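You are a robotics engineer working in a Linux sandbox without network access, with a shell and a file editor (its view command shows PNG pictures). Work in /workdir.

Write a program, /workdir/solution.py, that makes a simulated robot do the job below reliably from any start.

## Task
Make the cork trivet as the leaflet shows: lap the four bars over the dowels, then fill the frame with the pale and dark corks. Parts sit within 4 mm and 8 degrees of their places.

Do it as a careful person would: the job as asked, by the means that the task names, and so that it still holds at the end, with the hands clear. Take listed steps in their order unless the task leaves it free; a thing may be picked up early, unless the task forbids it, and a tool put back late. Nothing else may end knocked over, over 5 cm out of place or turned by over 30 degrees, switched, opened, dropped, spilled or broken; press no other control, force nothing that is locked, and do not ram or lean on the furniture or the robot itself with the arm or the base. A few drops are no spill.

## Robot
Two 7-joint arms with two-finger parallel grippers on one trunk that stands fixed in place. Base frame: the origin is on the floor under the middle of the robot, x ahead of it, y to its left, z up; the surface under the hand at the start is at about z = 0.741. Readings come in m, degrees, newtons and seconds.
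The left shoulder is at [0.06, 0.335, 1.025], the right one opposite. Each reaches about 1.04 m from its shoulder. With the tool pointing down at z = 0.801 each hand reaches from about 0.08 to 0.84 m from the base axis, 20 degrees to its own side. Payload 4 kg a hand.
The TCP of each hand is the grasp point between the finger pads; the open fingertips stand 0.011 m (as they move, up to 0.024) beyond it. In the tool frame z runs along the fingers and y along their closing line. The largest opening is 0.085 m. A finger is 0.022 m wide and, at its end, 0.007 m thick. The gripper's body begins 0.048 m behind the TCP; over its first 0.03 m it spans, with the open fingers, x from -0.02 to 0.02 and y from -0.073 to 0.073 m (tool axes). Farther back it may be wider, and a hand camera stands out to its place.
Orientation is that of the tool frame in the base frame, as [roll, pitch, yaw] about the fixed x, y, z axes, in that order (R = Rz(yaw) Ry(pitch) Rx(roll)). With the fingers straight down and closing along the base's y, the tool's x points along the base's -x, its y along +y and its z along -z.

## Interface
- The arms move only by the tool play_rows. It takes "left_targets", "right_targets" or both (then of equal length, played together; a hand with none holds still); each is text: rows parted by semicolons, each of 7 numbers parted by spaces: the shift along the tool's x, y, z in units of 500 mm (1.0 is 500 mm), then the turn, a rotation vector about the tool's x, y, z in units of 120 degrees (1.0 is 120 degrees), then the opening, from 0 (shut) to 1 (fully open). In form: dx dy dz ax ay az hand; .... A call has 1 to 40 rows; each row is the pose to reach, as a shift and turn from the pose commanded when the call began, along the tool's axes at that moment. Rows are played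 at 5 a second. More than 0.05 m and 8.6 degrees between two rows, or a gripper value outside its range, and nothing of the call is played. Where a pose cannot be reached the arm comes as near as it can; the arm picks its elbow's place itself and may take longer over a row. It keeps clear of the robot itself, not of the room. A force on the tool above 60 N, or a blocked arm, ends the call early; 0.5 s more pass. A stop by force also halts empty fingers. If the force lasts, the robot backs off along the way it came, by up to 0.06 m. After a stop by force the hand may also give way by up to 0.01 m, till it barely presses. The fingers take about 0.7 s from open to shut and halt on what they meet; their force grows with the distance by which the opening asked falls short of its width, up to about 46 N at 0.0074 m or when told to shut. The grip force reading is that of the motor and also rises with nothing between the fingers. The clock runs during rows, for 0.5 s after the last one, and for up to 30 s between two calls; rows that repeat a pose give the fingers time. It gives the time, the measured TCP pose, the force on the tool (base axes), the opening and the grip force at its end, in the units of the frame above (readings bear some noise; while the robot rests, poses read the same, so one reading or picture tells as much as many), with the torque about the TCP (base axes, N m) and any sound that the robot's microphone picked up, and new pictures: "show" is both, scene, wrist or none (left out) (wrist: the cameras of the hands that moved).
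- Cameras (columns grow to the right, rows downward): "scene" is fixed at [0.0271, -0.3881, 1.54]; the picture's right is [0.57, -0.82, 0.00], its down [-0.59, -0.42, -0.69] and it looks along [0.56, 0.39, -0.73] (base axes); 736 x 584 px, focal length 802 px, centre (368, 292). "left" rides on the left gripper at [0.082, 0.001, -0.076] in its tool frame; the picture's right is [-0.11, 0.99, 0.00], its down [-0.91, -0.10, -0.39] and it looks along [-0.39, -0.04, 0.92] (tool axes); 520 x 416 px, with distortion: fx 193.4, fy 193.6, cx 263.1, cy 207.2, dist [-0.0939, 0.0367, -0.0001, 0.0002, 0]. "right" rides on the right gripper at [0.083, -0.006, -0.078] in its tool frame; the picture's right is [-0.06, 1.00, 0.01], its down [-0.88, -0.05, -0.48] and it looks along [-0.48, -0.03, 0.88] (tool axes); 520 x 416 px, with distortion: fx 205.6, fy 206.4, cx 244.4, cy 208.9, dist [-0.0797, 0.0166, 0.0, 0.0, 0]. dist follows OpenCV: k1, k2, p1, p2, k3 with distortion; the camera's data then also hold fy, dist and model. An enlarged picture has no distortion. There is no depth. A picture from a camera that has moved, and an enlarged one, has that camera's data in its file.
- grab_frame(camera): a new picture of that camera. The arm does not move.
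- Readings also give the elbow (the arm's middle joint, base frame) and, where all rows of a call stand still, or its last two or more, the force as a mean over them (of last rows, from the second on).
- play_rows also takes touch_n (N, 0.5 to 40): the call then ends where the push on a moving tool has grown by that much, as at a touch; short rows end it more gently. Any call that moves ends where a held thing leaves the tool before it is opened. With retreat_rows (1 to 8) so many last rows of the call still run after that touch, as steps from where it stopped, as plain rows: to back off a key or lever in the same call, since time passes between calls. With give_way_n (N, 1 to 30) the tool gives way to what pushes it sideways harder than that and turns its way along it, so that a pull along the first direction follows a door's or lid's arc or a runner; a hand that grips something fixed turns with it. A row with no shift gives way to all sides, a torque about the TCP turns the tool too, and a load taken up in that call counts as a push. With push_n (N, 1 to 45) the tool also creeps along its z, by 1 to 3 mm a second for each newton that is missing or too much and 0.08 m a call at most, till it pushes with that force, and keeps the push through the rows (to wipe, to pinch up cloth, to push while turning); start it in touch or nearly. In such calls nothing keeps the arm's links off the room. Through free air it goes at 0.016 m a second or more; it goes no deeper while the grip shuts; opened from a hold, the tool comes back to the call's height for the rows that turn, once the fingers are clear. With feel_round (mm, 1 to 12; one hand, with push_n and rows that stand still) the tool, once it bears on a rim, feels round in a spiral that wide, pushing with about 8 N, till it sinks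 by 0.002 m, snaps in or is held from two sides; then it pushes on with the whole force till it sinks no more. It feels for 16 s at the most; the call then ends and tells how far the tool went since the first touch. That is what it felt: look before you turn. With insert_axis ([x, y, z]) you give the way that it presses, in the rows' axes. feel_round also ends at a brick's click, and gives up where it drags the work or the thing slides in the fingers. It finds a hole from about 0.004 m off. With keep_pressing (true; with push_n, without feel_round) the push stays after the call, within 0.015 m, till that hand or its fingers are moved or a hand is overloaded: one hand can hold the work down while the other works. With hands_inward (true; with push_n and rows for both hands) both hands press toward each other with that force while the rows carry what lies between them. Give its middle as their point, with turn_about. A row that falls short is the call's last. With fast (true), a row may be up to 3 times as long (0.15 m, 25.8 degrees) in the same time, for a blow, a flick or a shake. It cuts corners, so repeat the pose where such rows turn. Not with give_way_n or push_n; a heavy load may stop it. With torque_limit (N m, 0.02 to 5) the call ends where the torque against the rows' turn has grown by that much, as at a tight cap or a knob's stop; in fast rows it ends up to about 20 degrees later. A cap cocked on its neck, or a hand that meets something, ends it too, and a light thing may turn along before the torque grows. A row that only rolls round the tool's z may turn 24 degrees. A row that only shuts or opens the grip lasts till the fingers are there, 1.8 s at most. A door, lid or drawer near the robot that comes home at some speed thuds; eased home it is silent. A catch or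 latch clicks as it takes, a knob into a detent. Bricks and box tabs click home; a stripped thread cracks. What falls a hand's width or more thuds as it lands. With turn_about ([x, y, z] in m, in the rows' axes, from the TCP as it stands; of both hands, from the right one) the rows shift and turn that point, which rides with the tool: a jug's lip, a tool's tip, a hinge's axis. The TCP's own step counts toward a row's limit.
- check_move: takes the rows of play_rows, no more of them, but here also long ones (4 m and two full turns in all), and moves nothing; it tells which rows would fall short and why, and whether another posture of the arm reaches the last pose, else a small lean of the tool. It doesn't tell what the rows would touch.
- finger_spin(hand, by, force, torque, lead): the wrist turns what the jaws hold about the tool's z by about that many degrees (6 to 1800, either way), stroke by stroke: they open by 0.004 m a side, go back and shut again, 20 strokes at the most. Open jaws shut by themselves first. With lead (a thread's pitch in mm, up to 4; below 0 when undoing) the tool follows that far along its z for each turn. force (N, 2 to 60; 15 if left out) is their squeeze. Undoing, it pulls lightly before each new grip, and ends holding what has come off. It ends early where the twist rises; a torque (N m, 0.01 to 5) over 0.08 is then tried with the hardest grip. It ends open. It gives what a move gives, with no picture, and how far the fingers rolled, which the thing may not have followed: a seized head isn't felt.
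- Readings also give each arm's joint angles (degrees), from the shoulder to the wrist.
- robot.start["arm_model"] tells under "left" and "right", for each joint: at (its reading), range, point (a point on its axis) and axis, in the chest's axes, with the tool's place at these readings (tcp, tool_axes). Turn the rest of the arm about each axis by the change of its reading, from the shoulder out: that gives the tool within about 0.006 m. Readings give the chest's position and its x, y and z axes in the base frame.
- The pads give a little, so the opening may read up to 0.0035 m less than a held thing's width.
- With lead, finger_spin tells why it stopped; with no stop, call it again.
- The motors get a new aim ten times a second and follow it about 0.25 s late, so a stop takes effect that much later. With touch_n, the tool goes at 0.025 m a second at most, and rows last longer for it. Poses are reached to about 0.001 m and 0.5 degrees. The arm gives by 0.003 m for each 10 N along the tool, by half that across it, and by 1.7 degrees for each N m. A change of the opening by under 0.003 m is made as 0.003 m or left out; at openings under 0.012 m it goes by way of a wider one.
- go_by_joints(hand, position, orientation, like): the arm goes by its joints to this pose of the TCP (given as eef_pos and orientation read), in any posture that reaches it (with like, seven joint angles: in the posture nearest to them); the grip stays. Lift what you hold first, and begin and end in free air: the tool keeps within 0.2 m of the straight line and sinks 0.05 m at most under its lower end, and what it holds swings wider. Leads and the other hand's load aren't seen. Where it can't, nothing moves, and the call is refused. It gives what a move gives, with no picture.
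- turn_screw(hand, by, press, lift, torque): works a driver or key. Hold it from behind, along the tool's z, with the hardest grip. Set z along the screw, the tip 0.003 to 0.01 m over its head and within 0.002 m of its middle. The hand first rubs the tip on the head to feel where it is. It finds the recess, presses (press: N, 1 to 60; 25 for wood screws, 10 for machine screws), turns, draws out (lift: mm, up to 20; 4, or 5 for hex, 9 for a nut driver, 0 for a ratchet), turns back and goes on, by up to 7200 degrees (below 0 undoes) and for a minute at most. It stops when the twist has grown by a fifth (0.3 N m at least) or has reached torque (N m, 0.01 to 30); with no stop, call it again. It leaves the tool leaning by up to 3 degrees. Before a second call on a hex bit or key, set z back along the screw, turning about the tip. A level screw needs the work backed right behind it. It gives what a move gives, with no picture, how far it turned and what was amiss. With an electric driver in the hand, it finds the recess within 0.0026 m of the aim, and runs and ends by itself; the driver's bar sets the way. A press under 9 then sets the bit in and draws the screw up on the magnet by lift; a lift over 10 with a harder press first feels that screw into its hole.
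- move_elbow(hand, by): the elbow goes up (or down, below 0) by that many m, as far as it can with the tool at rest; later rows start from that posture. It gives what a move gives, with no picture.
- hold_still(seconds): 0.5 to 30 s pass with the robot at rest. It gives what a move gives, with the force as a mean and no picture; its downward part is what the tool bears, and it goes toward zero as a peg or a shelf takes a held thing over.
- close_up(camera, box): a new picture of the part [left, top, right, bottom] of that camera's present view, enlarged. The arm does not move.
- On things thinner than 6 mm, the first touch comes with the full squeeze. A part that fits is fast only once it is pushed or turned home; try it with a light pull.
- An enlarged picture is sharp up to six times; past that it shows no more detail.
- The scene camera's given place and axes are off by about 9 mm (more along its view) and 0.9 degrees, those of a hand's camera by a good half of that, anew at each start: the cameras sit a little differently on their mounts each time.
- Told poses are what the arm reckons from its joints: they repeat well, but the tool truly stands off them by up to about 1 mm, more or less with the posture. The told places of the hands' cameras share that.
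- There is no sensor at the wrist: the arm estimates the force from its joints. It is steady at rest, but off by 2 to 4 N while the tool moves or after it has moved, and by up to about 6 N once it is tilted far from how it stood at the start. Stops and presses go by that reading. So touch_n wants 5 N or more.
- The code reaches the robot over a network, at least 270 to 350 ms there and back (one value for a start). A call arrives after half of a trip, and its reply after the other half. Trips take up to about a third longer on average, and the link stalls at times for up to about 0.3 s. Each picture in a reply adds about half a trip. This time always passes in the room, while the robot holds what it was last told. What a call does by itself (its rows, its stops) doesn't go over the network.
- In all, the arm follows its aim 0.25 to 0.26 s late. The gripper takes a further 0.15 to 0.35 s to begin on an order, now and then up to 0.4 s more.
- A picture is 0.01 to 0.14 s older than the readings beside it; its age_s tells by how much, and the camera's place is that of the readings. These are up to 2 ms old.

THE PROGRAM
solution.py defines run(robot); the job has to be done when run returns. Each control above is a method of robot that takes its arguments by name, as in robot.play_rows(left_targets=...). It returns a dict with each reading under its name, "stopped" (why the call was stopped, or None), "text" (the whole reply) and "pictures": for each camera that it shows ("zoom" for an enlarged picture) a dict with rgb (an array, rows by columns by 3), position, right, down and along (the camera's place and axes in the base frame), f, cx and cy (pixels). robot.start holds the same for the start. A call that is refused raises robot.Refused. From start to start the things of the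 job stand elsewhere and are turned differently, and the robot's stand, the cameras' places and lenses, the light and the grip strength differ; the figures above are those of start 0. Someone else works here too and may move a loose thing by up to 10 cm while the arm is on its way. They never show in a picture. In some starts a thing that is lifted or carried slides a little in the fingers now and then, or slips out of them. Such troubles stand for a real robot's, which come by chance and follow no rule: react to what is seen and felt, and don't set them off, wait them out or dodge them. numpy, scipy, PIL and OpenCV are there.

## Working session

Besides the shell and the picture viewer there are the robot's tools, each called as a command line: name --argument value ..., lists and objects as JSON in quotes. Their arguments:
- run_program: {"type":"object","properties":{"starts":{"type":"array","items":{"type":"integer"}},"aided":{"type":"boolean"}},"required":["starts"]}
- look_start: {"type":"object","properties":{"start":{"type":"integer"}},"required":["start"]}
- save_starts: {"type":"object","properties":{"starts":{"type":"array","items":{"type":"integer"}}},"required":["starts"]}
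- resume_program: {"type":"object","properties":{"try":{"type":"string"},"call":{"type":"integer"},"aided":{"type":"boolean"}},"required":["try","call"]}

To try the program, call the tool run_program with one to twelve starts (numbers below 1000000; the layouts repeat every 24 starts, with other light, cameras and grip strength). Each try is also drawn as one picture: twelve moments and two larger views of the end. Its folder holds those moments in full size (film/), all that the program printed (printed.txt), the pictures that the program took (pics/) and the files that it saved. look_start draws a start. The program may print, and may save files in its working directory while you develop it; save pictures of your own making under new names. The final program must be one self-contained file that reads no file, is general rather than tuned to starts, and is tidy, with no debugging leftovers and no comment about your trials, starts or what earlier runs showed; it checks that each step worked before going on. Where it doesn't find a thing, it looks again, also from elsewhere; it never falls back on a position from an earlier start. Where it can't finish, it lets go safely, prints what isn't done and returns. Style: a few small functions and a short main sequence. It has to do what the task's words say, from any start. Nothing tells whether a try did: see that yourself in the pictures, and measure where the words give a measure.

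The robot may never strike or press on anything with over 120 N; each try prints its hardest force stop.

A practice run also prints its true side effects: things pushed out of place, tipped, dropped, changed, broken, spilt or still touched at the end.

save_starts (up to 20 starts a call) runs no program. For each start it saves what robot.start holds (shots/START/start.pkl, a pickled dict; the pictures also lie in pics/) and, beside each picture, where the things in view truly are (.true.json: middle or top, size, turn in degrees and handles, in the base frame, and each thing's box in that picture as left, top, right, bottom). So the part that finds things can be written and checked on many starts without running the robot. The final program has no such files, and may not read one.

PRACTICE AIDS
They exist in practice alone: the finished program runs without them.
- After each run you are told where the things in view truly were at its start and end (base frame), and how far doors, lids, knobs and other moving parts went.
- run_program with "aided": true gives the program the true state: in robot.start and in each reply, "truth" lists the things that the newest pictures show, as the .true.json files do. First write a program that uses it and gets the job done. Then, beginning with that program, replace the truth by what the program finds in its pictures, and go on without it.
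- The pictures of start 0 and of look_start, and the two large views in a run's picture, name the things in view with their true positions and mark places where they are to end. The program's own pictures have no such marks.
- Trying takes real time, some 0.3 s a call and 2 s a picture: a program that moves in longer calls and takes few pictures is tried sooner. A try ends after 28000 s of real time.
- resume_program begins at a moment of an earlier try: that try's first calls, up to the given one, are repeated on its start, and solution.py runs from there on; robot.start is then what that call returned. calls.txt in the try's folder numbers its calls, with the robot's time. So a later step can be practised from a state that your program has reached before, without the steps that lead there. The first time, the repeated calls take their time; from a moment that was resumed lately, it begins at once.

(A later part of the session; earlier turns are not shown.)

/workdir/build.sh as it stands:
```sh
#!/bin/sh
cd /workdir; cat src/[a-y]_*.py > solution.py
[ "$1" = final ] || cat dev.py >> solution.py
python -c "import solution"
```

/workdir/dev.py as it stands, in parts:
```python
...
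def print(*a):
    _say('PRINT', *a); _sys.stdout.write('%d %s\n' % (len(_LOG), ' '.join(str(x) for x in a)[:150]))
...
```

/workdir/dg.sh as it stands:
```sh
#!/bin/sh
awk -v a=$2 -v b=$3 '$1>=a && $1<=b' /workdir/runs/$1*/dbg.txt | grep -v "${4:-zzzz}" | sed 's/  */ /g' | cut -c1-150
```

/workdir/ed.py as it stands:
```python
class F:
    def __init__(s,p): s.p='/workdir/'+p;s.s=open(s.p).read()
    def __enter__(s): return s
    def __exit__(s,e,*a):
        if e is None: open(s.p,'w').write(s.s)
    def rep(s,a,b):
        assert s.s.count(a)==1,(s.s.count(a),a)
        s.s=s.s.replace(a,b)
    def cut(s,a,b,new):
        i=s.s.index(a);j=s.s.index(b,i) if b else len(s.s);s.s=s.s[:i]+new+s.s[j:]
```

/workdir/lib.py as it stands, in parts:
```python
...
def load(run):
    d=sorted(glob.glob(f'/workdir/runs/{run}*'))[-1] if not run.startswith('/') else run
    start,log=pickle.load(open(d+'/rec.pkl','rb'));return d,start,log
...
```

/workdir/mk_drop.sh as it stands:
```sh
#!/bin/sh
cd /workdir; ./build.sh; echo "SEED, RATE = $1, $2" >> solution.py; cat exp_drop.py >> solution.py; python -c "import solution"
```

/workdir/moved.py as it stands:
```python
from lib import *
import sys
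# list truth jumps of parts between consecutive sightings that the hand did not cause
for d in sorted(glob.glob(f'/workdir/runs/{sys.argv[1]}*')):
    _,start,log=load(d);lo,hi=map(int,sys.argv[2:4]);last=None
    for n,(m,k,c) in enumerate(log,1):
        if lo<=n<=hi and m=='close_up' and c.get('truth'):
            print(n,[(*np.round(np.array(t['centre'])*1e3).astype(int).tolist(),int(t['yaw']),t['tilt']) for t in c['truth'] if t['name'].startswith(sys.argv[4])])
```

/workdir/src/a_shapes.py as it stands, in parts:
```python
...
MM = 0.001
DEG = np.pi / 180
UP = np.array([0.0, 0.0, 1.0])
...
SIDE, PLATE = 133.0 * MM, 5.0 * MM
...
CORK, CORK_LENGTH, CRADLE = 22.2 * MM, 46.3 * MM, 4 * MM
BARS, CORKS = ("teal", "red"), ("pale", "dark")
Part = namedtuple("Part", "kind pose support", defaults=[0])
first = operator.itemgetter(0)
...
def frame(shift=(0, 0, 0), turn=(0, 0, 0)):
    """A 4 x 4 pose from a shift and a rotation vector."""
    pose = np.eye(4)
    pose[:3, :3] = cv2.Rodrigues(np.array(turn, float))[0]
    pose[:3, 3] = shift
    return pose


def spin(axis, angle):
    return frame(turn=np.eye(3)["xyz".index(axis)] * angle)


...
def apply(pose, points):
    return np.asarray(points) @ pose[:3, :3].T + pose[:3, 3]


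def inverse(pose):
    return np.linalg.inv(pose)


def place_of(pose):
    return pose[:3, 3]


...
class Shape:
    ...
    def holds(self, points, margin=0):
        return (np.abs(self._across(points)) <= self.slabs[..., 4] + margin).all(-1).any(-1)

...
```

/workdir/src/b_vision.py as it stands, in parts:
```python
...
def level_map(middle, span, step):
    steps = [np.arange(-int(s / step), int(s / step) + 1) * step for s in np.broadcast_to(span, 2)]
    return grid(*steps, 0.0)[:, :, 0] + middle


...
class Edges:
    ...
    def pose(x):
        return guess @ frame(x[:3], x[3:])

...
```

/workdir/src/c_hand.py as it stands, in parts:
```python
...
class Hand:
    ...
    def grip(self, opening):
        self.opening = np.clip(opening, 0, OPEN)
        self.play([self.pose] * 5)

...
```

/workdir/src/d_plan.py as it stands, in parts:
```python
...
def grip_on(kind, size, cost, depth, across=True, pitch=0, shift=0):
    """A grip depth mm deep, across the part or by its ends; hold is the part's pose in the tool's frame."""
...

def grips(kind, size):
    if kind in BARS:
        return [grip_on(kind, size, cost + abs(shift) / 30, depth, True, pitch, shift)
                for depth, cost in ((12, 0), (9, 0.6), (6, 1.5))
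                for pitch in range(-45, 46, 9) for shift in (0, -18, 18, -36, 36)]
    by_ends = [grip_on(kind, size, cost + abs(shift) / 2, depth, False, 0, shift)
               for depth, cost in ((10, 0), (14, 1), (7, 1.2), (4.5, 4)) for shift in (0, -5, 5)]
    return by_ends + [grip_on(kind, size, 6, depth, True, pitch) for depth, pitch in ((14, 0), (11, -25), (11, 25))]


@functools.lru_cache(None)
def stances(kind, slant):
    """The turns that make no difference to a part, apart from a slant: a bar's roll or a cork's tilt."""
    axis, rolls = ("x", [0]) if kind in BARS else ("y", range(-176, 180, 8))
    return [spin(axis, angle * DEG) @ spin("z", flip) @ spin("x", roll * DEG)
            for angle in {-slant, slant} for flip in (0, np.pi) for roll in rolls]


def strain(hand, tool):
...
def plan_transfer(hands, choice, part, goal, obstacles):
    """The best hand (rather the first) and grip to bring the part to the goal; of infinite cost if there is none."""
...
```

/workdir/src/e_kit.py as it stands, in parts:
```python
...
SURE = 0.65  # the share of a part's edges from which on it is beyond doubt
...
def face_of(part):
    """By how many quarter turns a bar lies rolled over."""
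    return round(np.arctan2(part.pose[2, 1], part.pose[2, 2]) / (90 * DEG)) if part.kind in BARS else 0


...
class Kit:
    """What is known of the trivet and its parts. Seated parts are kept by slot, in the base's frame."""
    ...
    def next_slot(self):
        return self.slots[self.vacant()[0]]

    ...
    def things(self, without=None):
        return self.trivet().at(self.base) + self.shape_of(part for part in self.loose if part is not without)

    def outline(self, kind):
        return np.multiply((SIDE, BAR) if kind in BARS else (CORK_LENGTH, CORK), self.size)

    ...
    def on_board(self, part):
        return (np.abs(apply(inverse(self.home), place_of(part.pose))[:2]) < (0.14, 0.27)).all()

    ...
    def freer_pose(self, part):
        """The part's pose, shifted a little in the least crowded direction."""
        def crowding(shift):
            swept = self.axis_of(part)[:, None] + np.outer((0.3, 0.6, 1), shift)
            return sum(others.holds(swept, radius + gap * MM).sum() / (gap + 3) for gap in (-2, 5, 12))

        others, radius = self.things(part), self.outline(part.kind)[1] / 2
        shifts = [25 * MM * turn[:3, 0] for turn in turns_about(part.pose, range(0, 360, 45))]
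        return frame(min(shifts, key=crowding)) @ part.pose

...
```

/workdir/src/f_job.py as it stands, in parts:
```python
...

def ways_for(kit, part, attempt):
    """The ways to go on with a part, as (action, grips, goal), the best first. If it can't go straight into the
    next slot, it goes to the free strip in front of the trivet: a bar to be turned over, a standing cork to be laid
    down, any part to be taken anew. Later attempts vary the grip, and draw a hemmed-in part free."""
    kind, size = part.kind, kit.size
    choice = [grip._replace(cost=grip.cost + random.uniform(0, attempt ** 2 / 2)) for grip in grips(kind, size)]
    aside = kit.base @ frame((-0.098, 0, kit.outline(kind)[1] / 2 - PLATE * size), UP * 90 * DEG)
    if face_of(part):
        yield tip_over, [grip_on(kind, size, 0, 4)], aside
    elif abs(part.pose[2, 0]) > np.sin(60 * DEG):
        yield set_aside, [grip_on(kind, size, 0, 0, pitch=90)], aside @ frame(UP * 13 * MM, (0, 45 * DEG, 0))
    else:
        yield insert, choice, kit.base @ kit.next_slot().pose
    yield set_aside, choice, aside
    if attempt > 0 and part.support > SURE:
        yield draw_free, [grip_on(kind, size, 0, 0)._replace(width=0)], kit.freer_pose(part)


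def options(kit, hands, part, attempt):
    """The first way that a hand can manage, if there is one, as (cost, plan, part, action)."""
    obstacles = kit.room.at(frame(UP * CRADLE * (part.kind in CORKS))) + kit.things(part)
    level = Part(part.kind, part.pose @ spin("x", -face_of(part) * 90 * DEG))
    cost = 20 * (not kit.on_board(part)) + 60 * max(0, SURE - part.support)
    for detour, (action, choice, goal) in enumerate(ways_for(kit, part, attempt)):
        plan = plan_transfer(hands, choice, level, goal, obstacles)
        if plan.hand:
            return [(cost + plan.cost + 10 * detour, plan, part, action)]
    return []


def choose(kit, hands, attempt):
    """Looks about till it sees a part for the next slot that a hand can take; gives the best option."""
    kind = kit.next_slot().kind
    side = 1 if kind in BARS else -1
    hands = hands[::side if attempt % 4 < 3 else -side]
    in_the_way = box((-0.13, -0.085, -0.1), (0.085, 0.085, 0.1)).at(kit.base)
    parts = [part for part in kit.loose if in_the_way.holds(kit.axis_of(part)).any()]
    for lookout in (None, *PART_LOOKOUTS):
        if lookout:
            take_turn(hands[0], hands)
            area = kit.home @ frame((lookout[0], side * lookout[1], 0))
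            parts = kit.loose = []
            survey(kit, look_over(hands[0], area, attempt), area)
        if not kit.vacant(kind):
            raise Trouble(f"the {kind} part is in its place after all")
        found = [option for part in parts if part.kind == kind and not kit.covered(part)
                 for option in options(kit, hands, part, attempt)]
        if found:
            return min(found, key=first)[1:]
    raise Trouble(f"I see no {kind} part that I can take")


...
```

```bash
cd /workdir && export OMP_NUM_THREADS=1 && python - <<'EOF'
from ed import F
with F('src/f_job.py') as f:
    f.rep("        yield insert, choice, kit.base @ kit.next_slot().pose","        yield insert, [grip._replace(slant=0) for grip in choice], kit.base @ kit.next_slot().pose")
    f.rep('''    down, any part to be taken anew. Later attempts vary the grip, and draw a hemmed-in part free."""''','''    down, any part to be taken squarely. Later attempts vary the grip, and draw a hemmed-in part free."""''')
EOF
cat > t_sweep.py <<'EOF'
from lib import *
class r: start=load('024_start123')[1]
H=[Hand(r,'left'),Hand(r,'right')]
for x,y,yaw,size,z in ((0.707,0.029,-18,1.03,.76),(0.73,0,-15,1.06,.74),(0.73,0,15,.94,.74),(0.75,0,0,1,.74),(0.75,0.1,-20,1,.74),(0.74,-0.1,15,1,.74),(0.74,.15,15,1,.74),(0.78,0,0,1,.74),(0.52,0.15,15,1,.74),(0.52,-0.12,-20,1,.76)):
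    kit=Kit(frame((x,y,z),UP*yaw*DEG),size);o=[];t=time.time()
    for i,s in enumerate(kit.slots):
        kit.seated={k:kit.slots[k] for k in range(i)};bar=s.kind in BARS;hs=H if bar else H[::-1]
        p=Part(s.kind,kit.base@frame((0.095,0.18 if bar else (-0.125,-0.21)[i%2],kit.outline(s.kind)[1]/2-PLATE*size),UP*90*DEG),0.8);kit.loose=[p];w=''
        for _ in range(2):
            op=options(kit,hs,p,0)
            if not op: w+='NONE';break
            c,pl,_,act=op[0];e=pl.end@pl.grip.hold;sl=abs(e[2,1 if bar else 0])/DEG
            w+='%s%s%s'%(act.__name__[0],pl.hand.name[0].upper(),'%.0f'%sl if sl>1 else '')
            if act is insert: break
            p=Part(s.kind,e,0.8);kit.loose=[p]
        o.append(w)
    print(x,y,yaw,' '.join(o),'%.0fs'%(time.time()-t),flush=True)
EOF
timeout 570 python t_sweep.py
```

```text
0.707 0.029 -18 sLiR sLiL sLiL sLiL iR iR iR iR iR iR iR iR 11s
0.73 0 -15 sLiR sLiL sLiL sLiL iR iR iR iR iR iR iR iR 10s
0.73 0 15 iL iL iL iL iR iR iR iR iR9 iR9 iR iR 4s
0.75 0 0 sLiL9 sLiL sLiL sLiL iR iR iR iR iR3 iR3 iR iR 10s
0.75 0.1 -20 NONE NONE NONE NONE iR iR iL iL iR iR iR iR 8s
0.74 -0.1 15 iL3 iL iL iL iR iR iR iR iR6 iR6 iR iR 4s
0.74 0.15 15 iL iL iL iL iL iR iL iR iL sRiL iL iR9 4s
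0.78 0 0 NONE NONE NONE NONE iR iR iR iR sRiR iR9 iR iR 8s
0.52 0.15 15 iL iL iL iL iR iR iR iR iR iR iR iR 1s
0.52 -0.12 -20 iL iL iL iL iR iR iR iR iR iR iR iR 1s
```

```bash
cd /workdir && export OMP_NUM_THREADS=1 && python - <<'EOF'
from ed import F
with F('src/f_job.py') as f:
    f.rep("._replace(width=0)]","._replace(width=0, slant=36)]")
with F('src/e_kit.py') as f:
    f.rep('''"""The part's pose, shifted a little in the least crowded direction."""''','''"""The part's pose, shifted a little in the least crowded direction, rather toward the robot."""''')
    f.rep("            return sum(others.holds(","            return shift[0] + sum(others.holds(")
EOF
./build.sh; cp -r src old/v5
```

```text
(no output)
```

run_program --starts '[123,147,151,149]' --aided true

```text
start 123: the program ran to its end; ended at 956 s after 385 calls; force stops 0; side effects: none; picture: runs/025_start123/film.png
truly, at the start (base frame, m): trivet base middle [0.707, 0.029, 0.767], turned -108.0 degrees; teal frame bar middle [0.688, 0.227, 0.764], turned -97.0 degrees; teal frame bar middle [0.791, 0.191, 0.764], turned -108.0 degrees; red frame bar middle [0.748, 0.211, 0.764], turned 72.0 degrees; red frame bar middle [0.841, 0.179, 0.764], turned 70.0 degrees; pale cork middle [0.584, -0.066, 0.767], turned -108.0 degrees; pale cork middle [0.669, -0.186, 0.767], turned 72.0 degrees; dark cork middle [0.725, -0.204, 0.767], turned -108.0 degrees; dark cork middle [0.613, -0.167, 0.767], turned 72.0 degrees; pale cork middle [0.696, -0.103, 0.767], turned -108.0 degrees; pale cork middle [0.753, -0.121, 0.767], turned -108.0 degrees; dark cork middle [0.64, -0.084, 0.767], turned -108.0 degrees; dark cork middle [0.532, -0.161, 0.767], turned 89.0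 degrees
truly, at the end (base frame, m): trivet base middle [0.708, 0.029, 0.767], turned -108.0 degrees; teal frame bar middle [0.766, 0.01, 0.77], turned -108.0 degrees; teal frame bar middle [0.649, 0.048, 0.77], turned -108.0 degrees; red frame bar middle [0.726, 0.088, 0.77], turned -18.0 degrees; red frame bar middle [0.689, -0.029, 0.77], turned -18.0 degrees; pale cork middle [0.678, 0.067, 0.773], turned -107.0 degrees; pale cork middle [0.739, -0.009, 0.773], turned 72.0 degrees; dark cork middle [0.67, -0.002, 0.773], turned 162.0 degrees; dark cork middle [0.737, 0.033, 0.773], turned -18.0 degrees; pale cork middle [0.713, -0.001, 0.773], turned -108.0 degrees; pale cork middle [0.702, 0.059, 0.773], turned -108.0 degrees; dark cork middle [0.678, 0.024, 0.773], turned 162.0 degrees; dark cork middle [0.747, 0.06, 0.773], turned -17.0 degrees; towel middle [0.644, -0.382, 0.773], its own corners [[0.53, -0.361, 0.754], [0.614, -0.421, 0.754], [0.766, -0.36, 0.761], [0.677, -0.432, 0.781]], 18% lying open; steel tray middle [0.618, -0.402, 0.759], turned -103.0 degrees; paint caddy middle [0.7, 0.513, 0.762], turned -105.0 degrees
385 The trivet is complete.

start 147: the program ran to its end; ended at 921 s after 381 calls; force stops 0; side effects: none; picture: runs/025_start147/film.png
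truly, at the start (base frame, m): trivet base middle [0.707, 0.029, 0.767], turned -108.0 degrees; teal frame bar middle [0.688, 0.227, 0.764], turned -97.0 degrees; teal frame bar middle [0.791, 0.191, 0.764], turned -108.0 degrees; red frame bar middle [0.748, 0.211, 0.764], turned 72.0 degrees; red frame bar middle [0.841, 0.179, 0.764], turned 70.0 degrees; pale cork middle [0.584, -0.066, 0.767], turned -108.0 degrees; pale cork middle [0.669, -0.186, 0.767], turned 72.0 degrees; dark cork middle [0.725, -0.204, 0.767], turned -108.0 degrees; dark cork middle [0.613, -0.167, 0.767], turned 72.0 degrees; pale cork middle [0.696, -0.103, 0.767], turned -108.0 degrees; pale cork middle [0.753, -0.121, 0.767], turned -108.0 degrees; dark cork middle [0.64, -0.084, 0.767], turned -108.0 degrees; dark cork middle [0.532, -0.161, 0.767], turned 89.0 degrees; towel middle [0.644, -0.382, 0.773], its own corners [[0.53, -0.361, 0.754], [0.614, -0.421, 0.754], [0.766, -0.36, 0.761], [0.677, -0.432, 0.781]], 18% lying open
truly, at the end (base frame, m): trivet base middle [0.709, 0.029, 0.767], turned -108.0 degrees; teal frame bar middle [0.767, 0.01, 0.77], turned -108.0 degrees; teal frame bar middle [0.651, 0.047, 0.77], turned -108.0 degrees; red frame bar middle [0.728, 0.087, 0.77], turned 162.0 degrees; red frame bar middle [0.69, -0.03, 0.77], turned -18.0 degrees; pale cork middle [0.713, -0.001, 0.773], turned -108.0 degrees; pale cork middle [0.68, 0.067, 0.773], turned 72.0 degrees; dark cork middle [0.67, -0.002, 0.773], turned 162.0 degrees; dark cork middle [0.748, 0.059, 0.773], turned -18.0 degrees; pale cork middle [0.74, -0.01, 0.773], turned -108.0 degrees; pale cork middle [0.705, 0.058, 0.773], turned -108.0 degrees; dark cork middle [0.679, 0.023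, 0.773], turned 162.0 degrees; dark cork middle [0.738, 0.034, 0.773], turned -18.0 degrees; towel middle [0.644, -0.382, 0.773], its own corners [[0.53, -0.361, 0.754], [0.614, -0.421, 0.754], [0.766, -0.36, 0.761], [0.677, -0.432, 0.781]], 18% lying open; steel tray middle [0.618, -0.402, 0.759], turned -103.0 degrees; paint caddy middle [0.7, 0.513, 0.762], turned -105.0 degrees
198 the pale part is not where I saw it
381 The trivet is complete.

start 151: the program ran to its end; ended at 789 s after 350 calls; force stops 0; side effects: none; picture: runs/025_start151/film.png
truly, at the start (base frame, m): trivet base middle [0.676, 0.021, 0.751], turned -103.0 degrees; teal frame bar middle [0.616, 0.215, 0.748], turned 66.0 degrees; teal frame bar middle [0.74, 0.185, 0.748], turned 79.0 degrees; red frame bar middle [0.688, 0.202, 0.748], turned -120.0 degrees; red frame bar middle [0.804, 0.136, 0.748], turned -124.0 degrees; pale cork middle [0.562, -0.076, 0.751], turned -103.0 degrees; pale cork middle [0.603, -0.168, 0.751], turned -103.0 degrees; dark cork middle [0.736, -0.115, 0.751], turned -103.0 degrees; dark cork middle [0.66, -0.181, 0.751], turned -103.0 degrees; pale cork middle [0.678, -0.102, 0.751], turned -103.0 degrees; pale cork middle [0.717, -0.201, 0.751], turned 74.0 degrees; dark cork middle [0.62, -0.089, 0.751], turned -103.0 degrees; dark cork middle [0.545, -0.155, 0.751], turned -103.0 degrees
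truly, at the end (base frame, m): trivet base middle [0.674, 0.021, 0.751], turned -102.0 degrees; teal frame bar middle [0.728, 0.01, 0.754], turned 78.0 degrees; teal frame bar middle [0.62, 0.032, 0.754], turned 78.0 degrees; red frame bar middle [0.686, 0.076, 0.754], turned 168.0 degrees; red frame bar middle [0.662, -0.034, 0.754], turned 168.0 degrees; pale cork middle [0.668, 0.048, 0.756], turned -102.0 degrees; pale cork middle [0.681, -0.005, 0.756], turned -102.0 degrees; dark cork middle [0.642, -0.011, 0.756], turned 168.0 degrees; dark cork middle [0.706, 0.052, 0.756], turned 167.0 degrees; pale cork middle [0.642, 0.053, 0.756], turned -102.0 degrees; pale cork middle [0.706, -0.01, 0.756], turned 78.0 degrees; dark cork middle [0.648, 0.015, 0.756], turned 168.0 degrees; dark cork middle [0.7, 0.027, 0.756], turned 168.0 degrees; towel middle [0.644, -0.411, 0.758], its own corners [[0.527, -0.384, 0.739], [0.609, -0.446, 0.739], [0.776, -0.395, 0.745], [0.682, -0.456, 0.763]], 19% lying open; steel tray middle [0.614, -0.427, 0.744], turned -103.0 degrees; paint caddy middle [0.686, 0.441, 0.748], turned -109.0 degrees
350 The trivet is complete.

start 149: the program ran to its end; ended at 928 s after 404 calls; force stops 0; side effects: none; picture: runs/025_start149/film.png
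truly, at the start (base frame, m): trivet base middle [0.635, -0.058, 0.75], turned -103.0 degrees; teal frame bar middle [0.569, 0.139, 0.747], turned 55.0 degrees; teal frame bar middle [0.705, 0.106, 0.747], turned -103.0 degrees; red frame bar middle [0.642, 0.12, 0.747], turned -103.0 degrees; red frame bar middle [0.765, 0.109, 0.747], turned 69.0 degrees; pale cork middle [0.511, -0.159, 0.75], turned -103.0 degrees; pale cork middle [0.556, -0.256, 0.75], turned -103.0 degrees; dark cork middle [0.701, -0.201, 0.75], turned -103.0 degrees; dark cork middle [0.619, -0.27, 0.75], turned -103.0 degrees; pale cork middle [0.638, -0.187, 0.75], turned -103.0 degrees; pale cork middle [0.686, -0.276, 0.75], turned 80.0 degrees; dark cork middle [0.575, -0.173, 0.75], turned -103.0 degrees; dark cork middle [0.493, -0.242, 0.75], turned -103.0 degrees; project board middle [0.635, -0.058, 0.738], turned -103.0 degrees; towel middle [0.622, -0.475, 0.759], its own corners [[0.504, -0.459, 0.738], [0.597, -0.508, 0.738], [0.742, -0.426, 0.742], [0.638, -0.434, 0.784]], 18% lying open; green poster colour jar middle [0.712, 0.266, 0.757], turned -60.0 degrees
truly, at the end (base frame, m): trivet base middle [0.636, -0.058, 0.75], turned -102.0 degrees; teal frame bar middle [0.691, -0.069, 0.753], turned 78.0 degrees; teal frame bar middle [0.58, -0.046, 0.753], turned -102.0 degrees; red frame bar middle [0.648, -0.002, 0.753], turned 168.0 degrees; red frame bar middle [0.624, -0.113, 0.753], turned -12.0 degrees; pale cork middle [0.643, -0.085, 0.756], turned -102.0 degrees; pale cork middle [0.628, -0.03, 0.756], turned -102.0 degrees; dark cork middle [0.603, -0.09, 0.756], turned 168.0 degrees; dark cork middle [0.668, -0.025, 0.756], turned 168.0 degrees; pale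 cork middle [0.603, -0.025, 0.756], turned -102.0 degrees; pale cork middle [0.668, -0.09, 0.756], turned 78.0 degrees; dark cork middle [0.608, -0.065, 0.756], turned 168.0 degrees; dark cork middle [0.662, -0.05, 0.756], turned 168.0 degrees; paint caddy middle [0.585, 0.42, 0.747], turned -55.0 degrees; towel middle [0.622, -0.475, 0.759], its own corners [[0.504, -0.459, 0.738], [0.597, -0.508, 0.738], [0.742, -0.426, 0.742], [0.638, -0.434, 0.784]], 18% lying open; steel tray middle [0.589, -0.49, 0.743], turned -98.0 degrees
230 the pale part is not where I saw it
266 the pale part won't go into its place
404 The trivet is complete.
```

```bash
cd /workdir && export OMP_NUM_THREADS=1 && python ev.py 025
```

```text
025_start123 385 calls in place 12/12 max 2.1 mm 1 deg cal [('137.5', '0.86'), ('137.7', '0.88')] reviews 14 cpu ['227']
025_start147 381 calls in place 12/12 max 2.0 mm 0 deg cal [('137.9', '0.84'), ('137.5', '0.85')] reviews 14 cpu ['202']
    198 PRINT the pale part is not where I saw it
025_start149 404 calls in place 12/12 max 1.8 mm 0 deg cal [('127.7', '0.87'), ('127.5', '0.88')] reviews 14 cpu ['192']
    230 PRINT the pale part is not where I saw it
    266 PRINT the pale part won't go into its place
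025_start151 350 calls in place 12/12 max 2.2 mm 1 deg cal [('125.2', '0.88'), ('125.4', '0.82')] reviews 12 cpu ['163']
```

```bash
cd /workdir && export OMP_NUM_THREADS=1 && ./dg.sh 025_start149 224 296 'pin \|locate\|survey'; python moved.py 025_start149 250 260 pale;  ./dg.sh 025_start147 190 212 'pin \|locate\|survey\|grip'
```

```text
225 choose <move_part> pale insert right cost 1.3 grip 0.0 at [ 557. -255.7 749.4 0.6 -0.8 76.8] att [ 1. 0. 13.] end [ 0. 0. 12.]
227 best_fit <close_in> 0.36 d[ 6.5 -1.3 0. 0. -0.1 -0.3]
228 grip <release> ask 77.2 got 77.2
230 PRINT the pale part is not where I saw it
236 review <<lambda>> vacant [7, 8, 9, 10, 11] loose ['dark', 'dark'] cpu 127
242 choose <move_part> pale insert right cost 9.1 grip 6.5 at [ 565.5 -226.7 749.3 -0.1 0.1 74.2] att [ 0. 0. 106.] end [ 2. 8. 102.]
244 best_fit <close_in> 0.70 d[-0.4 -0.4 0. 0. 0.2 0.1]
245 grip <pick> ask 33.3 got 33.3
246 lower <pick> short -0.7 err [ 0.1 -0. -0.7] F [-1.1, 1.4, 1.4]
247 grip <pick> ask 13.3 got 21.3
250 best_fit <watch> 0.72 d[ 2.2 0.5 -1.3 0. -1.6 0.1]
252 best_fit <watch> 0.76 d[-0.2 -0.2 0.3 0. -0.1 0. ]
253 stopped stopped in row 11 (right hand): the force on the tool changed by as much as was asked; the
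253 lower <insert> short 4.5 err [-0.2 0.6 4.5] F [-1.4, 0.3, 2.0]
256 best_fit <watch> 0.78 d[ 0.1 0.3 -0.8 0. -0.1 0. ]
258 best_fit <watch> 0.73 d[-0.1 -0.5 0.6 0. 0. 0. ]
259 stopped stopped in row 11 (right hand): the force on the tool changed by as much as was asked; the
259 lower <insert> short 4.8 err [0.1 0.5 4.8] F [0.8, 1.8, 1.6]
263 lower <lay_down> short -0.2 err [ 0.4 0.5 -0.2] F [1.0, 1.1, 2.0]
264 grip <release> ask 26.3 got 26.8
266 PRINT the pale part won't go into its place
272 review <<lambda>> vacant [7, 8, 9, 10, 11] loose ['pale', 'dark', 'dark', 'dark'] cpu 149
279 choose <move_part> pale insert right cost 10.5 grip 7.9 at [ 565.9 -226.6 749.1 -1.3 1.7 74.2] att [ -2. 1. 106.] end [ 2. 8. 102.]
281 best_fit <close_in> 0.69 d[-0.2 0.3 -0.1 0. -0.5 0. ]
282 grip <pick> ask 33.3 got 33.3
283 lower <pick> short -0.4 err [-0.8 0.1 -0.4] F [0.3, 2.9, 1.0]
284 grip <pick> ask 13.3 got 21.3
287 best_fit <watch> 0.74 d[ 1.3 0.2 -1.8 0. -0.4 0. ]
289 best_fit <watch> 0.77 d[ 0.4 -0.2 0.5 0. -0.2 0.1]
290 lower <insert> short 2.3 err [-0.1 -0.4 2.3] F [-1.8, 1.9, 4.9]
291 grip <release> ask 26.3 got 26.8
250 [(643, -85, 756, -102, 6), (628, -32, 806, -102, 9), (603, -26, 756, -102, 10), (667, -91, 756, 78, 18)]
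252 [(643, -85, 756, -102, 6), (630, -30, 787, -102, 3), (603, -26, 756, -102, 10), (667, -91, 756, 78, 18)]
256 [(643, -85, 756, -102, 6), (629, -30, 804, -102, 3), (603, -26, 756, -102, 10), (667, -91, 756, 78, 18)]
258 [(643, -85, 756, -102, 6), (629, -30, 786, -102, 3), (603, -26, 756, -102, 10), (667, -91, 756, 78, 18)]
195 best_fit <close_in> 0.17 d[ 0. -0.2 0. 0. 0.1 0.6]
198 PRINT the pale part is not where I saw it
204 review <<lambda>> vacant [5, 6, 7, 8, 9, 10, 11] loose ['pale', 'pale', 'dark'] cpu 140
206 best_fit <close_in> 0.78 d[ 0.2 -0.6 0.1 0. 0.2 0.5]
208 lower <pick> short -0.1 err [-0.4 0.1 -0.1] F [-0.8, -0.7, 1.2]
212 best_fit <watch> 0.72 d[-0.3 0.4 -0.4 0. -0.1 0.1]
```

```bash
cd /workdir && export OMP_NUM_THREADS=1 && python - <<'EOF'
from ed import F
with F('src/d_plan.py') as f:
    f.cut('def grips(','@functools','''def grips(kind, size):
    """The grips in which a part can go into its slot: a bar across, a cork by its ends."""
    if kind in BARS:
        return [grip_on(kind, size, cost + abs(shift) / 30, depth, True, pitch, shift)
                for depth, cost in ((12, 0), (9, 0.6), (6, 1.5))
                for pitch in range(-45, 46, 9) for shift in (0, -18, 18, -36, 36)]
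    return [grip_on(kind, size, cost + abs(shift) / 2, depth, False, 0, shift)
            for depth, cost in ((10, 0), (14, 1), (7, 1.2), (4.5, 4)) for shift in (0, -5, 5)]


def makeshift_grips(kind, size):
    """Grips that only serve to set a part aside: a bar near its end, a cork across."""
    shifts = (-54, 54) if kind in BARS else (0, -12, 12)
    return [grip_on(kind, size, 4 + abs(shift) / 30, depth, True, pitch, shift)
            for depth, pitch in ((13, 0), (10, -18), (10, 18)) for shift in shifts]


''')
with F('src/f_job.py') as f:
    f.cut('def ways_for(','def choose(','''def ways_for(kit, part, attempt):
    """The ways to go on with a part, as (action, grips, goal), the best first. If it can't go straight into the
    next slot, it goes to the free strip in front of the trivet: a bar to be turned over, a standing cork to be laid
    down, any part to be taken anew. A part that the fingers can't get round is drawn free."""
    kind, size, usual = part.kind, kit.size, grips(part.kind, kit.size)
    aside = kit.base @ frame((-0.098, 0, kit.outline(kind)[1] / 2 - PLATE * size), UP * 90 * DEG)
    if face_of(part):
        yield tip_over, [grip_on(kind, size, 0, 4)], aside
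    elif abs(part.pose[2, 0]) > np.sin(60 * DEG):
        yield set_aside, [grip_on(kind, size, 0, 0, pitch=90)], aside @ frame(UP * 13 * MM, (0, 45 * DEG, 0))
    else:
        yield insert, [grip._replace(slant=0) for grip in usual], kit.base @ kit.next_slot().pose
    yield set_aside, usual + makeshift_grips(kind, size), aside
    if attempt > 0 and part.support > SURE:
        yield draw_free, [grip_on(kind, size, 0, 0)._replace(width=0, slant=36)], kit.freer_pose(part)


def options(kit, hands, part, attempt):
    """The first way that a hand can manage, if any, as (cost, plan, part, action). Later attempts vary the grip."""
    obstacles = kit.room.at(frame(UP * CRADLE * (part.kind in CORKS))) + kit.things(part)
    level = Part(part.kind, part.pose @ spin("x", -face_of(part) * 90 * DEG))
    cost = 20 * (not kit.on_board(part)) + 60 * max(0, SURE - part.support)
    for detour, (action, choice, goal) in enumerate(ways_for(kit, part, attempt)):
        varied = [grip._replace(cost=grip.cost + random.uniform(0, attempt ** 2 / 2)) for grip in choice]
        plan = plan_transfer(hands, varied, level, goal, obstacles)
        if plan.hand:
            return [(cost + plan.cost + 10 * detour, plan, part, action)]
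    return []


''')
EOF
cat > t_moved.py <<'EOF'
from lib import *
from multiprocessing import Pool
import collections,sys
class r: start=load('024_start123')[1]
H=[Hand(r,'left'),Hand(r,'right')]
def one(seed):
    rng=np.random.default_rng(seed);size=rng.uniform(.94,1.07)
    kit=Kit(frame((rng.uniform(.58,.71),rng.uniform(-.06,.1),.745),UP*rng.uniform(-15,12)*DEG),size);i=int(rng.choice([0,1,2,4,5,8]));kind=kit.slots[i].kind
    kit.seated={k:kit.slots[k] for k in range(i)};bar=kind in BARS
    def at(k,x,y,yaw): return Part(k,kit.base@frame((x,y,kit.outline(k)[1]/2-PLATE*size),UP*(90+yaw)*DEG),.8)
    B=[at('red',x,.18,rng.uniform(-8,8)) for x in (-.09,-.03,.03,.09)][:max(0,4-i)];C=[at('dark',x,y,0) for x in (-.09,-.03,.03,.09) for y in (-.125,-.21)]
    old=(B if bar else C).pop(rng.integers(len(B if bar else C)));kit.loose=B+C;x0,y0,_=place_of(inverse(kit.base)@old.pose)
    while True:
        a=rng.uniform(0,7);d=rng.uniform(.03,.1);p=at(kind,x0+d*np.cos(a),y0+d*np.sin(a),rng.uniform(-15,15)*bar)
        pts=kit.shapes[kind].at(p.pose).creases[:,0];pts=np.r_[pts,apply(p.pose,level_map(0,kit.outline(kind)/2,MM)).reshape(-1,3)]
        if (np.abs(apply(inverse(kit.base),pts)[:,:2])<(.13,.27)).all() and not kit.things().holds(pts,2*MM).any(): break
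    w=''
    for _ in range(5):
        kit.loose=B+C+[p];op=options(kit,H if bar else H[::-1],p,1)
        if not op: w+='NONE';break
        c,pl,_,act=op[0];w+=act.__name__[0]
        if act is insert: break
        p=Part(kind,kit.freer_pose(p) if act is draw_free else pl.end@pl.grip.hold,.8)
    if w[-1]!='i': print(seed,kind,w,place_of(inverse(kit.base)@p.pose)*1e3,place_of(p.pose),flush=True)
    return bar,w
if __name__=='__main__': print(collections.Counter(Pool(2).map(one,range(int(sys.argv[1])),1)))
EOF
timeout 575 python t_moved.py 240
```

```text
Counter({(True, 'i'): 106, (False, 'i'): 101, (False, 'si'): 14, (True, 'si'): 10, (True, 'di'): 9})
```

```bash
cd /workdir && export OMP_NUM_THREADS=1 && rm -rf old/v5 && cp -r src old/v5 && ./mk_drop.sh 11 0.6
```

```text
(no output)
```

run_program --starts '[123,144,145,151,152,153]' --aided true

```text
start 123: the program ran to its end; ended at 1313 s after 511 calls; force stops 0; side effects: none; picture: runs/026_start123/film.png
truly, at the start (base frame, m): trivet base middle [0.707, 0.029, 0.767], turned -108.0 degrees; teal frame bar middle [0.688, 0.227, 0.764], turned -97.0 degrees; teal frame bar middle [0.791, 0.191, 0.764], turned -108.0 degrees; red frame bar middle [0.748, 0.211, 0.764], turned 72.0 degrees; red frame bar middle [0.841, 0.179, 0.764], turned 70.0 degrees; pale cork middle [0.584, -0.066, 0.767], turned -108.0 degrees; pale cork middle [0.669, -0.186, 0.767], turned 72.0 degrees; dark cork middle [0.725, -0.204, 0.767], turned -108.0 degrees; dark cork middle [0.613, -0.167, 0.767], turned 72.0 degrees; pale cork middle [0.696, -0.103, 0.767], turned -108.0 degrees; pale cork middle [0.753, -0.121, 0.767], turned -108.0 degrees; dark cork middle [0.64, -0.084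, 0.767], turned -108.0 degrees; dark cork middle [0.532, -0.161, 0.767], turned 89.0 degrees
truly, at the end (base frame, m): trivet base middle [0.696, 0.011, 0.767], turned -110.0 degrees; teal frame bar middle [0.754, -0.01, 0.77], turned -110.0 degrees; teal frame bar middle [0.638, 0.032, 0.77], turned -110.0 degrees; red frame bar middle [0.717, 0.069, 0.77], turned 160.0 degrees; red frame bar middle [0.676, -0.047, 0.77], turned -20.0 degrees; pale cork middle [0.699, -0.02, 0.773], turned -110.0 degrees; pale cork middle [0.666, 0.05, 0.773], turned 70.0 degrees; dark cork middle [0.726, 0.015, 0.773], turned 160.0 degrees; dark cork middle [0.657, -0.017, 0.773], turned -20.0 degrees; pale cork middle [0.726, -0.028, 0.773], turned -110.0 degrees; pale cork middle [0.693, 0.041, 0.773], turned -110.0 degrees; dark cork middle [0.666, 0.007, 0.773], turned 160.0 degrees; dark cork middle [0.735, 0.041, 0.773], turned -19.0 degrees; towel middle [0.644, -0.382, 0.773], its own corners [[0.53, -0.361, 0.754], [0.614, -0.421, 0.754], [0.766, -0.36, 0.761], [0.677, -0.432, 0.781]], 18% lying open; steel tray middle [0.618, -0.402, 0.759], turned -103.0 degrees; paint caddy middle [0.7, 0.513, 0.762], turned -105.0 degrees
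46 the right arm forced slip
102 the right arm forced slip
221 the right arm forced slip
270 the right arm forced slip
299 the part is not held as it should be
321 the right arm forced slip
422 the right arm forced slip
511 The trivet is complete.

start 144: the program ran to its end; ended at 1012 s after 408 calls; force stops 0; side effects: none; picture: runs/026_start144/film.png
truly, at the start (base frame, m): trivet base middle [0.614, -0.06, 0.759], turned -101.0 degrees; teal frame bar middle [0.571, 0.13, 0.756], turned -116.0 degrees; teal frame bar middle [0.734, 0.118, 0.756], turned 76.0 degrees; red frame bar middle [0.626, 0.133, 0.756], turned 67.0 degrees; red frame bar middle [0.688, 0.123, 0.756], turned -114.0 degrees; pale cork middle [0.505, -0.172, 0.759], turned -101.0 degrees; pale cork middle [0.488, -0.259, 0.759], turned 79.0 degrees; dark cork middle [0.675, -0.204, 0.759], turned 79.0 degrees; dark cork middle [0.602, -0.281, 0.759], turned 79.0 degrees; pale cork middle [0.618, -0.194, 0.759], turned -101.0 degrees; pale cork middle [0.658, -0.292, 0.759], turned 79.0 degrees; dark cork middle [0.562, -0.183, 0.759], turned -101.0 degrees; dark cork middle [0.545, -0.27, 0.759], turned 79.0 degrees; project board middle [0.614, -0.06, 0.745], turned -101.0 degrees
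truly, at the end (base frame, m): trivet base middle [0.616, -0.06, 0.759], turned -101.0 degrees; teal frame bar middle [0.553, -0.049, 0.762], turned -101.0 degrees; teal frame bar middle [0.677, -0.072, 0.762], turned 79.0 degrees; red frame bar middle [0.628, 0.002, 0.762], turned -11.0 degrees; red frame bar middle [0.603, -0.122, 0.762], turned 169.0 degrees; pale cork middle [0.625, -0.089, 0.765], turned -101.0 degrees; pale cork middle [0.581, -0.025, 0.765], turned 79.0 degrees; dark cork middle [0.585, -0.069, 0.765], turned -12.0 degrees; dark cork middle [0.651, -0.026, 0.765], turned -11.0 degrees; pale cork middle [0.652, -0.096, 0.765], turned -101.0 degrees; pale cork middle [0.608, -0.03, 0.765], turned 79.0 degrees; dark cork middle [0.58, -0.097, 0.765], turned 169.0 degrees; dark cork middle [0.645, -0.053, 0.765], turned -11.0 degrees; paint caddy middle [0.608, 0.394, 0.753], turned -91.0 degrees; towel middle [0.616, -0.485, 0.766], its own corners [[0.508, -0.473, 0.746], [0.591, -0.532, 0.746], [0.748, -0.457, 0.76], [0.646, -0.524, 0.799]], 18% lying open; steel tray middle [0.591, -0.507, 0.751], turned -98.0 degrees
76 the left arm forced slip
147 the left arm forced slip
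224 the part is not held as it should be
350 the right arm forced slip
401 the right arm forced slip
408 The trivet is complete.

start 145: the program ran to its end; ended at 1148 s after 492 calls; force stops 0; side effects: none; picture: runs/026_start145/film.png
truly, at the start (base frame, m): trivet base middle [0.635, 0.057, 0.752], turned -91.0 degrees; teal frame bar middle [0.535, 0.232, 0.749], turned 99.0 degrees; teal frame bar middle [0.737, 0.203, 0.749], turned 81.0 degrees; red frame bar middle [0.579, 0.224, 0.749], turned 110.0 degrees; red frame bar middle [0.671, 0.239, 0.749], turned 108.0 degrees; pale cork middle [0.536, -0.058, 0.752], turned -91.0 degrees; pale cork middle [0.597, -0.14, 0.752], turned -91.0 degrees; dark cork middle [0.726, -0.063, 0.752], turned -91.0 degrees; dark cork middle [0.662, -0.156, 0.752], turned 86.0 degrees; pale cork middle [0.663, -0.062, 0.752], turned -91.0 degrees; pale cork middle [0.724, -0.144, 0.752], turned -91.0 degrees; dark cork middle [0.599, -0.06, 0.752], turned -91.0 degrees; dark cork middle [0.537, -0.126, 0.752], turned 81.0 degrees; green poster colour jar middle [0.694, 0.358, 0.758], turned -59.0 degrees; project board middle [0.635, 0.057, 0.74], turned -91.0 degrees; paint caddy middle [0.511, 0.465, 0.748], turned -137.0 degrees
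truly, at the end (base frame, m): trivet base middle [0.636, 0.057, 0.752], turned -91.0 degrees; teal frame bar middle [0.578, 0.059, 0.755], turned 89.0 degrees; teal frame bar middle [0.693, 0.056, 0.755], turned 88.0 degrees; red frame bar middle [0.638, 0.115, 0.755], turned -1.0 degrees; red frame bar middle [0.634, 0.0, 0.755], turned -2.0 degrees; pale cork middle [0.623, 0.084, 0.758], turned -93.0 degrees; pale cork middle [0.648, 0.032, 0.758], turned -91.0 degrees; dark cork middle [0.611, 0.046, 0.758], turned 178.0 degrees; dark cork middle [0.662, 0.095, 0.757], turned -1.0 degrees; pale cork middle [0.598, 0.083, 0.758], turned -91.0 degrees; pale cork middle [0.672, 0.031, 0.758], turned -91.0 degrees; dark cork middle [0.662, 0.068, 0.758], turned 179.0 degrees; dark cork middle [0.61, 0.02, 0.758], turned -1.0 degrees; paint caddy middle [0.511, 0.465, 0.748], turned -137.0 degrees; black poster colour jar middle [0.642, 0.45, 0.758], turned -106.0 degrees; steel tray middle [0.651, -0.41, 0.745], turned -90.0 degrees
55 the teal part lies badly in the fingers
134 the left arm forced slip
237 the right arm forced slip
251 the part is not held as it should be
301 the part is not held as it should be
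323 the right arm forced slip
372 the right arm forced slip
459 the right arm forced slip
492 The trivet is complete.

start 151: the program ran to its end; ended at 990 s after 439 calls; force stops 0; side effects: none; picture: runs/026_start151/film.png
truly, at the start (base frame, m): trivet base middle [0.676, 0.021, 0.751], turned -103.0 degrees; teal frame bar middle [0.616, 0.215, 0.748], turned 66.0 degrees; teal frame bar middle [0.74, 0.185, 0.748], turned 79.0 degrees; red frame bar middle [0.688, 0.202, 0.748], turned -120.0 degrees; red frame bar middle [0.804, 0.136, 0.748], turned -124.0 degrees; pale cork middle [0.562, -0.076, 0.751], turned -103.0 degrees; pale cork middle [0.603, -0.168, 0.751], turned -103.0 degrees; dark cork middle [0.736, -0.115, 0.751], turned -103.0 degrees; dark cork middle [0.66, -0.181, 0.751], turned -103.0 degrees; pale cork middle [0.678, -0.102, 0.751], turned -103.0 degrees; pale cork middle [0.717, -0.201, 0.751], turned 74.0 degrees; dark cork middle [0.62, -0.089, 0.751], turned -103.0 degrees; dark cork middle [0.545, -0.155, 0.751], turned -103.0 degrees
truly, at the end (base frame, m): trivet base middle [0.675, 0.022, 0.751], turned -103.0 degrees; teal frame bar middle [0.729, 0.009, 0.754], turned 77.0 degrees; teal frame bar middle [0.621, 0.034, 0.754], turned 77.0 degrees; red frame bar middle [0.688, 0.076, 0.754], turned 167.0 degrees; red frame bar middle [0.662, -0.032, 0.754], turned 167.0 degrees; pale cork middle [0.669, 0.047, 0.757], turned -103.0 degrees; pale cork middle [0.706, -0.011, 0.756], turned -103.0 degrees; dark cork middle [0.702, 0.027, 0.756], turned 167.0 degrees; dark cork middle [0.642, -0.009, 0.756], turned 167.0 degrees; pale cork middle [0.644, 0.054, 0.756], turned -103.0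 degrees; pale cork middle [0.681, -0.004, 0.756], turned 77.0 degrees; dark cork middle [0.709, 0.051, 0.756], turned 167.0 degrees; dark cork middle [0.649, 0.014, 0.756], turned 168.0 degrees; towel middle [0.644, -0.411, 0.758], its own corners [[0.527, -0.384, 0.739], [0.609, -0.446, 0.739], [0.776, -0.395, 0.745], [0.682, -0.456, 0.763]], 19% lying open; steel tray middle [0.614, -0.427, 0.744], turned -103.0 degrees; paint caddy middle [0.686, 0.441, 0.748], turned -109.0 degrees
51 the part is not held as it should be
102 the left arm forced slip
156 the right arm forced slip
257 the right arm forced slip
305 the right arm forced slip
354 the right arm forced slip
439 The trivet is complete.

start 152: the program ran to its end; ended at 1055 s after 392 calls; force stops 0; side effects: none; picture: runs/026_start152/film.png
truly, at the start (base frame, m): trivet base middle [0.609, 0.053, 0.756], turned -96.0 degrees; teal frame bar middle [0.536, 0.25, 0.753], turned 69.0 degrees; teal frame bar middle [0.648, 0.239, 0.753], turned -94.0 degrees; red frame bar middle [0.596, 0.239, 0.753], turned -97.0 degrees; red frame bar middle [0.723, 0.197, 0.753], turned -83.0 degrees; pale cork middle [0.499, -0.059, 0.756], turned -96.0 degrees; pale cork middle [0.554, -0.148, 0.756], turned -96.0 degrees; dark cork middle [0.691, -0.079, 0.756], turned -96.0 degrees; dark cork middle [0.619, -0.155, 0.756], turned -96.0 degrees; pale cork middle [0.627, -0.072, 0.756], turned -96.0 degrees; pale cork middle [0.683, -0.161, 0.756], turned -96.0 degrees; dark cork middle [0.563, -0.065, 0.756], turned -96.0 degrees; dark cork middle [0.49, -0.141, 0.756], turned -96.0 degrees; green poster colour jar middle [0.659, 0.38, 0.763], turned -74.0 degrees; towel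 middle [0.687, -0.37, 0.763], its own corners [[0.554, -0.379, 0.743], [0.655, -0.421, 0.743], [0.802, -0.306, 0.764], [0.738, -0.389, 0.78]], 20% lying open; project board middle [0.609, 0.053, 0.743], turned -96.0 degrees
truly, at the end (base frame, m): trivet base middle [0.586, 0.243, 0.771], turned -97.0 degrees; teal frame bar middle [0.536, 0.25, 0.753], turned 69.0 degrees; teal frame bar middle [0.644, 0.236, 0.774], turned -97.0 degrees; red frame bar middle [0.594, 0.24, 0.753], turned -97.0 degrees; red frame bar middle [0.723, 0.197, 0.753], turned -83.0 degrees; pale cork middle [0.499, -0.059, 0.755], turned -96.0 degrees; pale cork middle [0.555, -0.148, 0.755], turned -96.0 degrees; dark cork middle [0.691, -0.079, 0.755], turned -96.0 degrees; dark cork middle [0.619, -0.155, 0.755], turned -96.0 degrees; pale cork middle [0.627, -0.072, 0.755], turned -96.0 degrees; pale cork middle [0.683, -0.161, 0.755], turned -96.0 degrees; dark cork middle [0.563, -0.065, 0.755], turned -96.0 degrees; dark cork middle [0.49, -0.141, 0.755], turned -96.0 degrees; paint caddy middle [0.532, 0.492, 0.752], turned -86.0 degrees; black poster colour jar middle [0.634, 0.475, 0.763], turned -79.0 degrees; green poster colour jar middle [0.659, 0.38, 0.763], turned -74.0 degrees
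85 the base is not where it was
91 the base is not where it was
111 the base is not where it was
117 the base is not where it was
138 the base is not where it was
144 the base is not where it was
166 the base is not where it was
172 the base is not where it was
193 the base is not where it was
199 the base is not where it was
220 the base is not where it was
226 the base is not where it was
247 the base is not where it was
253 the base is not where it was
275 the base is not where it was
281 the base is not where it was
302 the base is not where it was
308 the base is not where it was
329 the base is not where it was
335 the base is not where it was
356 the base is not where it was
362 the base is not where it was
385 the base is not where it was
391 the base is not where it was
392 Not done: these parts are not in place: teal, teal, red, red, pale, pale, pale, pale, dark, dark, dark, dark.

start 153: the program ran to its end; ended at 940 s after 410 calls; force stops 0; side effects: none; picture: runs/026_start153/film.png
truly, at the start (base frame, m): trivet base middle [0.62, -0.028, 0.75], turned -86.0 degrees; teal frame bar middle [0.5, 0.15, 0.747], turned -83.0 degrees; teal frame bar middle [0.639, 0.131, 0.747], turned -103.0 degrees; red frame bar middle [0.588, 0.135, 0.747], turned 78.0 degrees; red frame bar middle [0.703, 0.132, 0.747], turned 88.0 degrees; pale cork middle [0.542, -0.157, 0.75], turned -86.0 degrees; pale cork middle [0.664, -0.231, 0.75], turned -86.0 degrees; dark cork middle [0.715, -0.133, 0.75], turned -84.0 degrees; dark cork middle [0.606, -0.236, 0.75], turned -86.0 degrees; pale cork middle [0.657, -0.148, 0.75], turned -86.0 degrees; pale cork middle [0.723, -0.227, 0.75], turned -87.0 degrees; dark cork middle [0.6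, -0.152, 0.75], turned -86.0 degrees; dark cork middle [0.549, -0.24, 0.75], turned -87.0 degrees; towel middle [0.62, -0.462, 0.759], its own corners [[0.5, -0.461, 0.739], [0.592, -0.511, 0.739], [0.748, -0.426, 0.764], [0.637, -0.497, 0.78]], 19% lying open; steel tray middle [0.593, -0.487, 0.744], turned -96.0 degrees; green poster colour jar middle [0.63, 0.308, 0.756], turned -132.0 degrees
truly, at the end (base frame, m): trivet base middle [0.619, -0.029, 0.75], turned -85.0 degrees; teal frame bar middle [0.563, -0.034, 0.753], turned -85.0 degrees; teal frame bar middle [0.674, -0.024, 0.753], turned -85.0 degrees; red frame bar middle [0.614, 0.027, 0.753], turned 5.0 degrees; red frame bar middle [0.624, -0.084, 0.753], turned 5.0 degrees; pale cork middle [0.633, -0.054, 0.756], turned -85.0 degrees; pale cork middle [0.604, -0.005, 0.756], turned -85.0 degrees; dark cork middle [0.596, -0.044, 0.756], turned -175.0 degrees; dark cork middle [0.597, -0.069, 0.756], turned -175.0 degrees; pale cork middle [0.659, -0.05, 0.756], turned -85.0 degrees; pale cork middle [0.581, -0.009, 0.756], turned -85.0 degrees; dark cork middle [0.642, -0.014, 0.756], turned -175.0 degrees; dark cork middle [0.64, 0.009, 0.756], turned -175.0 degrees; paint caddy middle [0.546, 0.418, 0.746], turned -111.0 degrees; towel middle [0.62, -0.462, 0.759], its own corners [[0.5, -0.461, 0.739], [0.592, -0.511, 0.739], [0.748, -0.426, 0.764], [0.637, -0.497, 0.78]], 19% lying open; steel tray middle [0.593, -0.487, 0.744], turned -96.0 degrees
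48 the left arm forced slip
128 the left arm forced slip
151 the left arm forced slip
222 the right arm forced slip
273 the right arm forced slip
328 the part is not held as it should be
351 the right arm forced slip
410 The trivet is complete.
```

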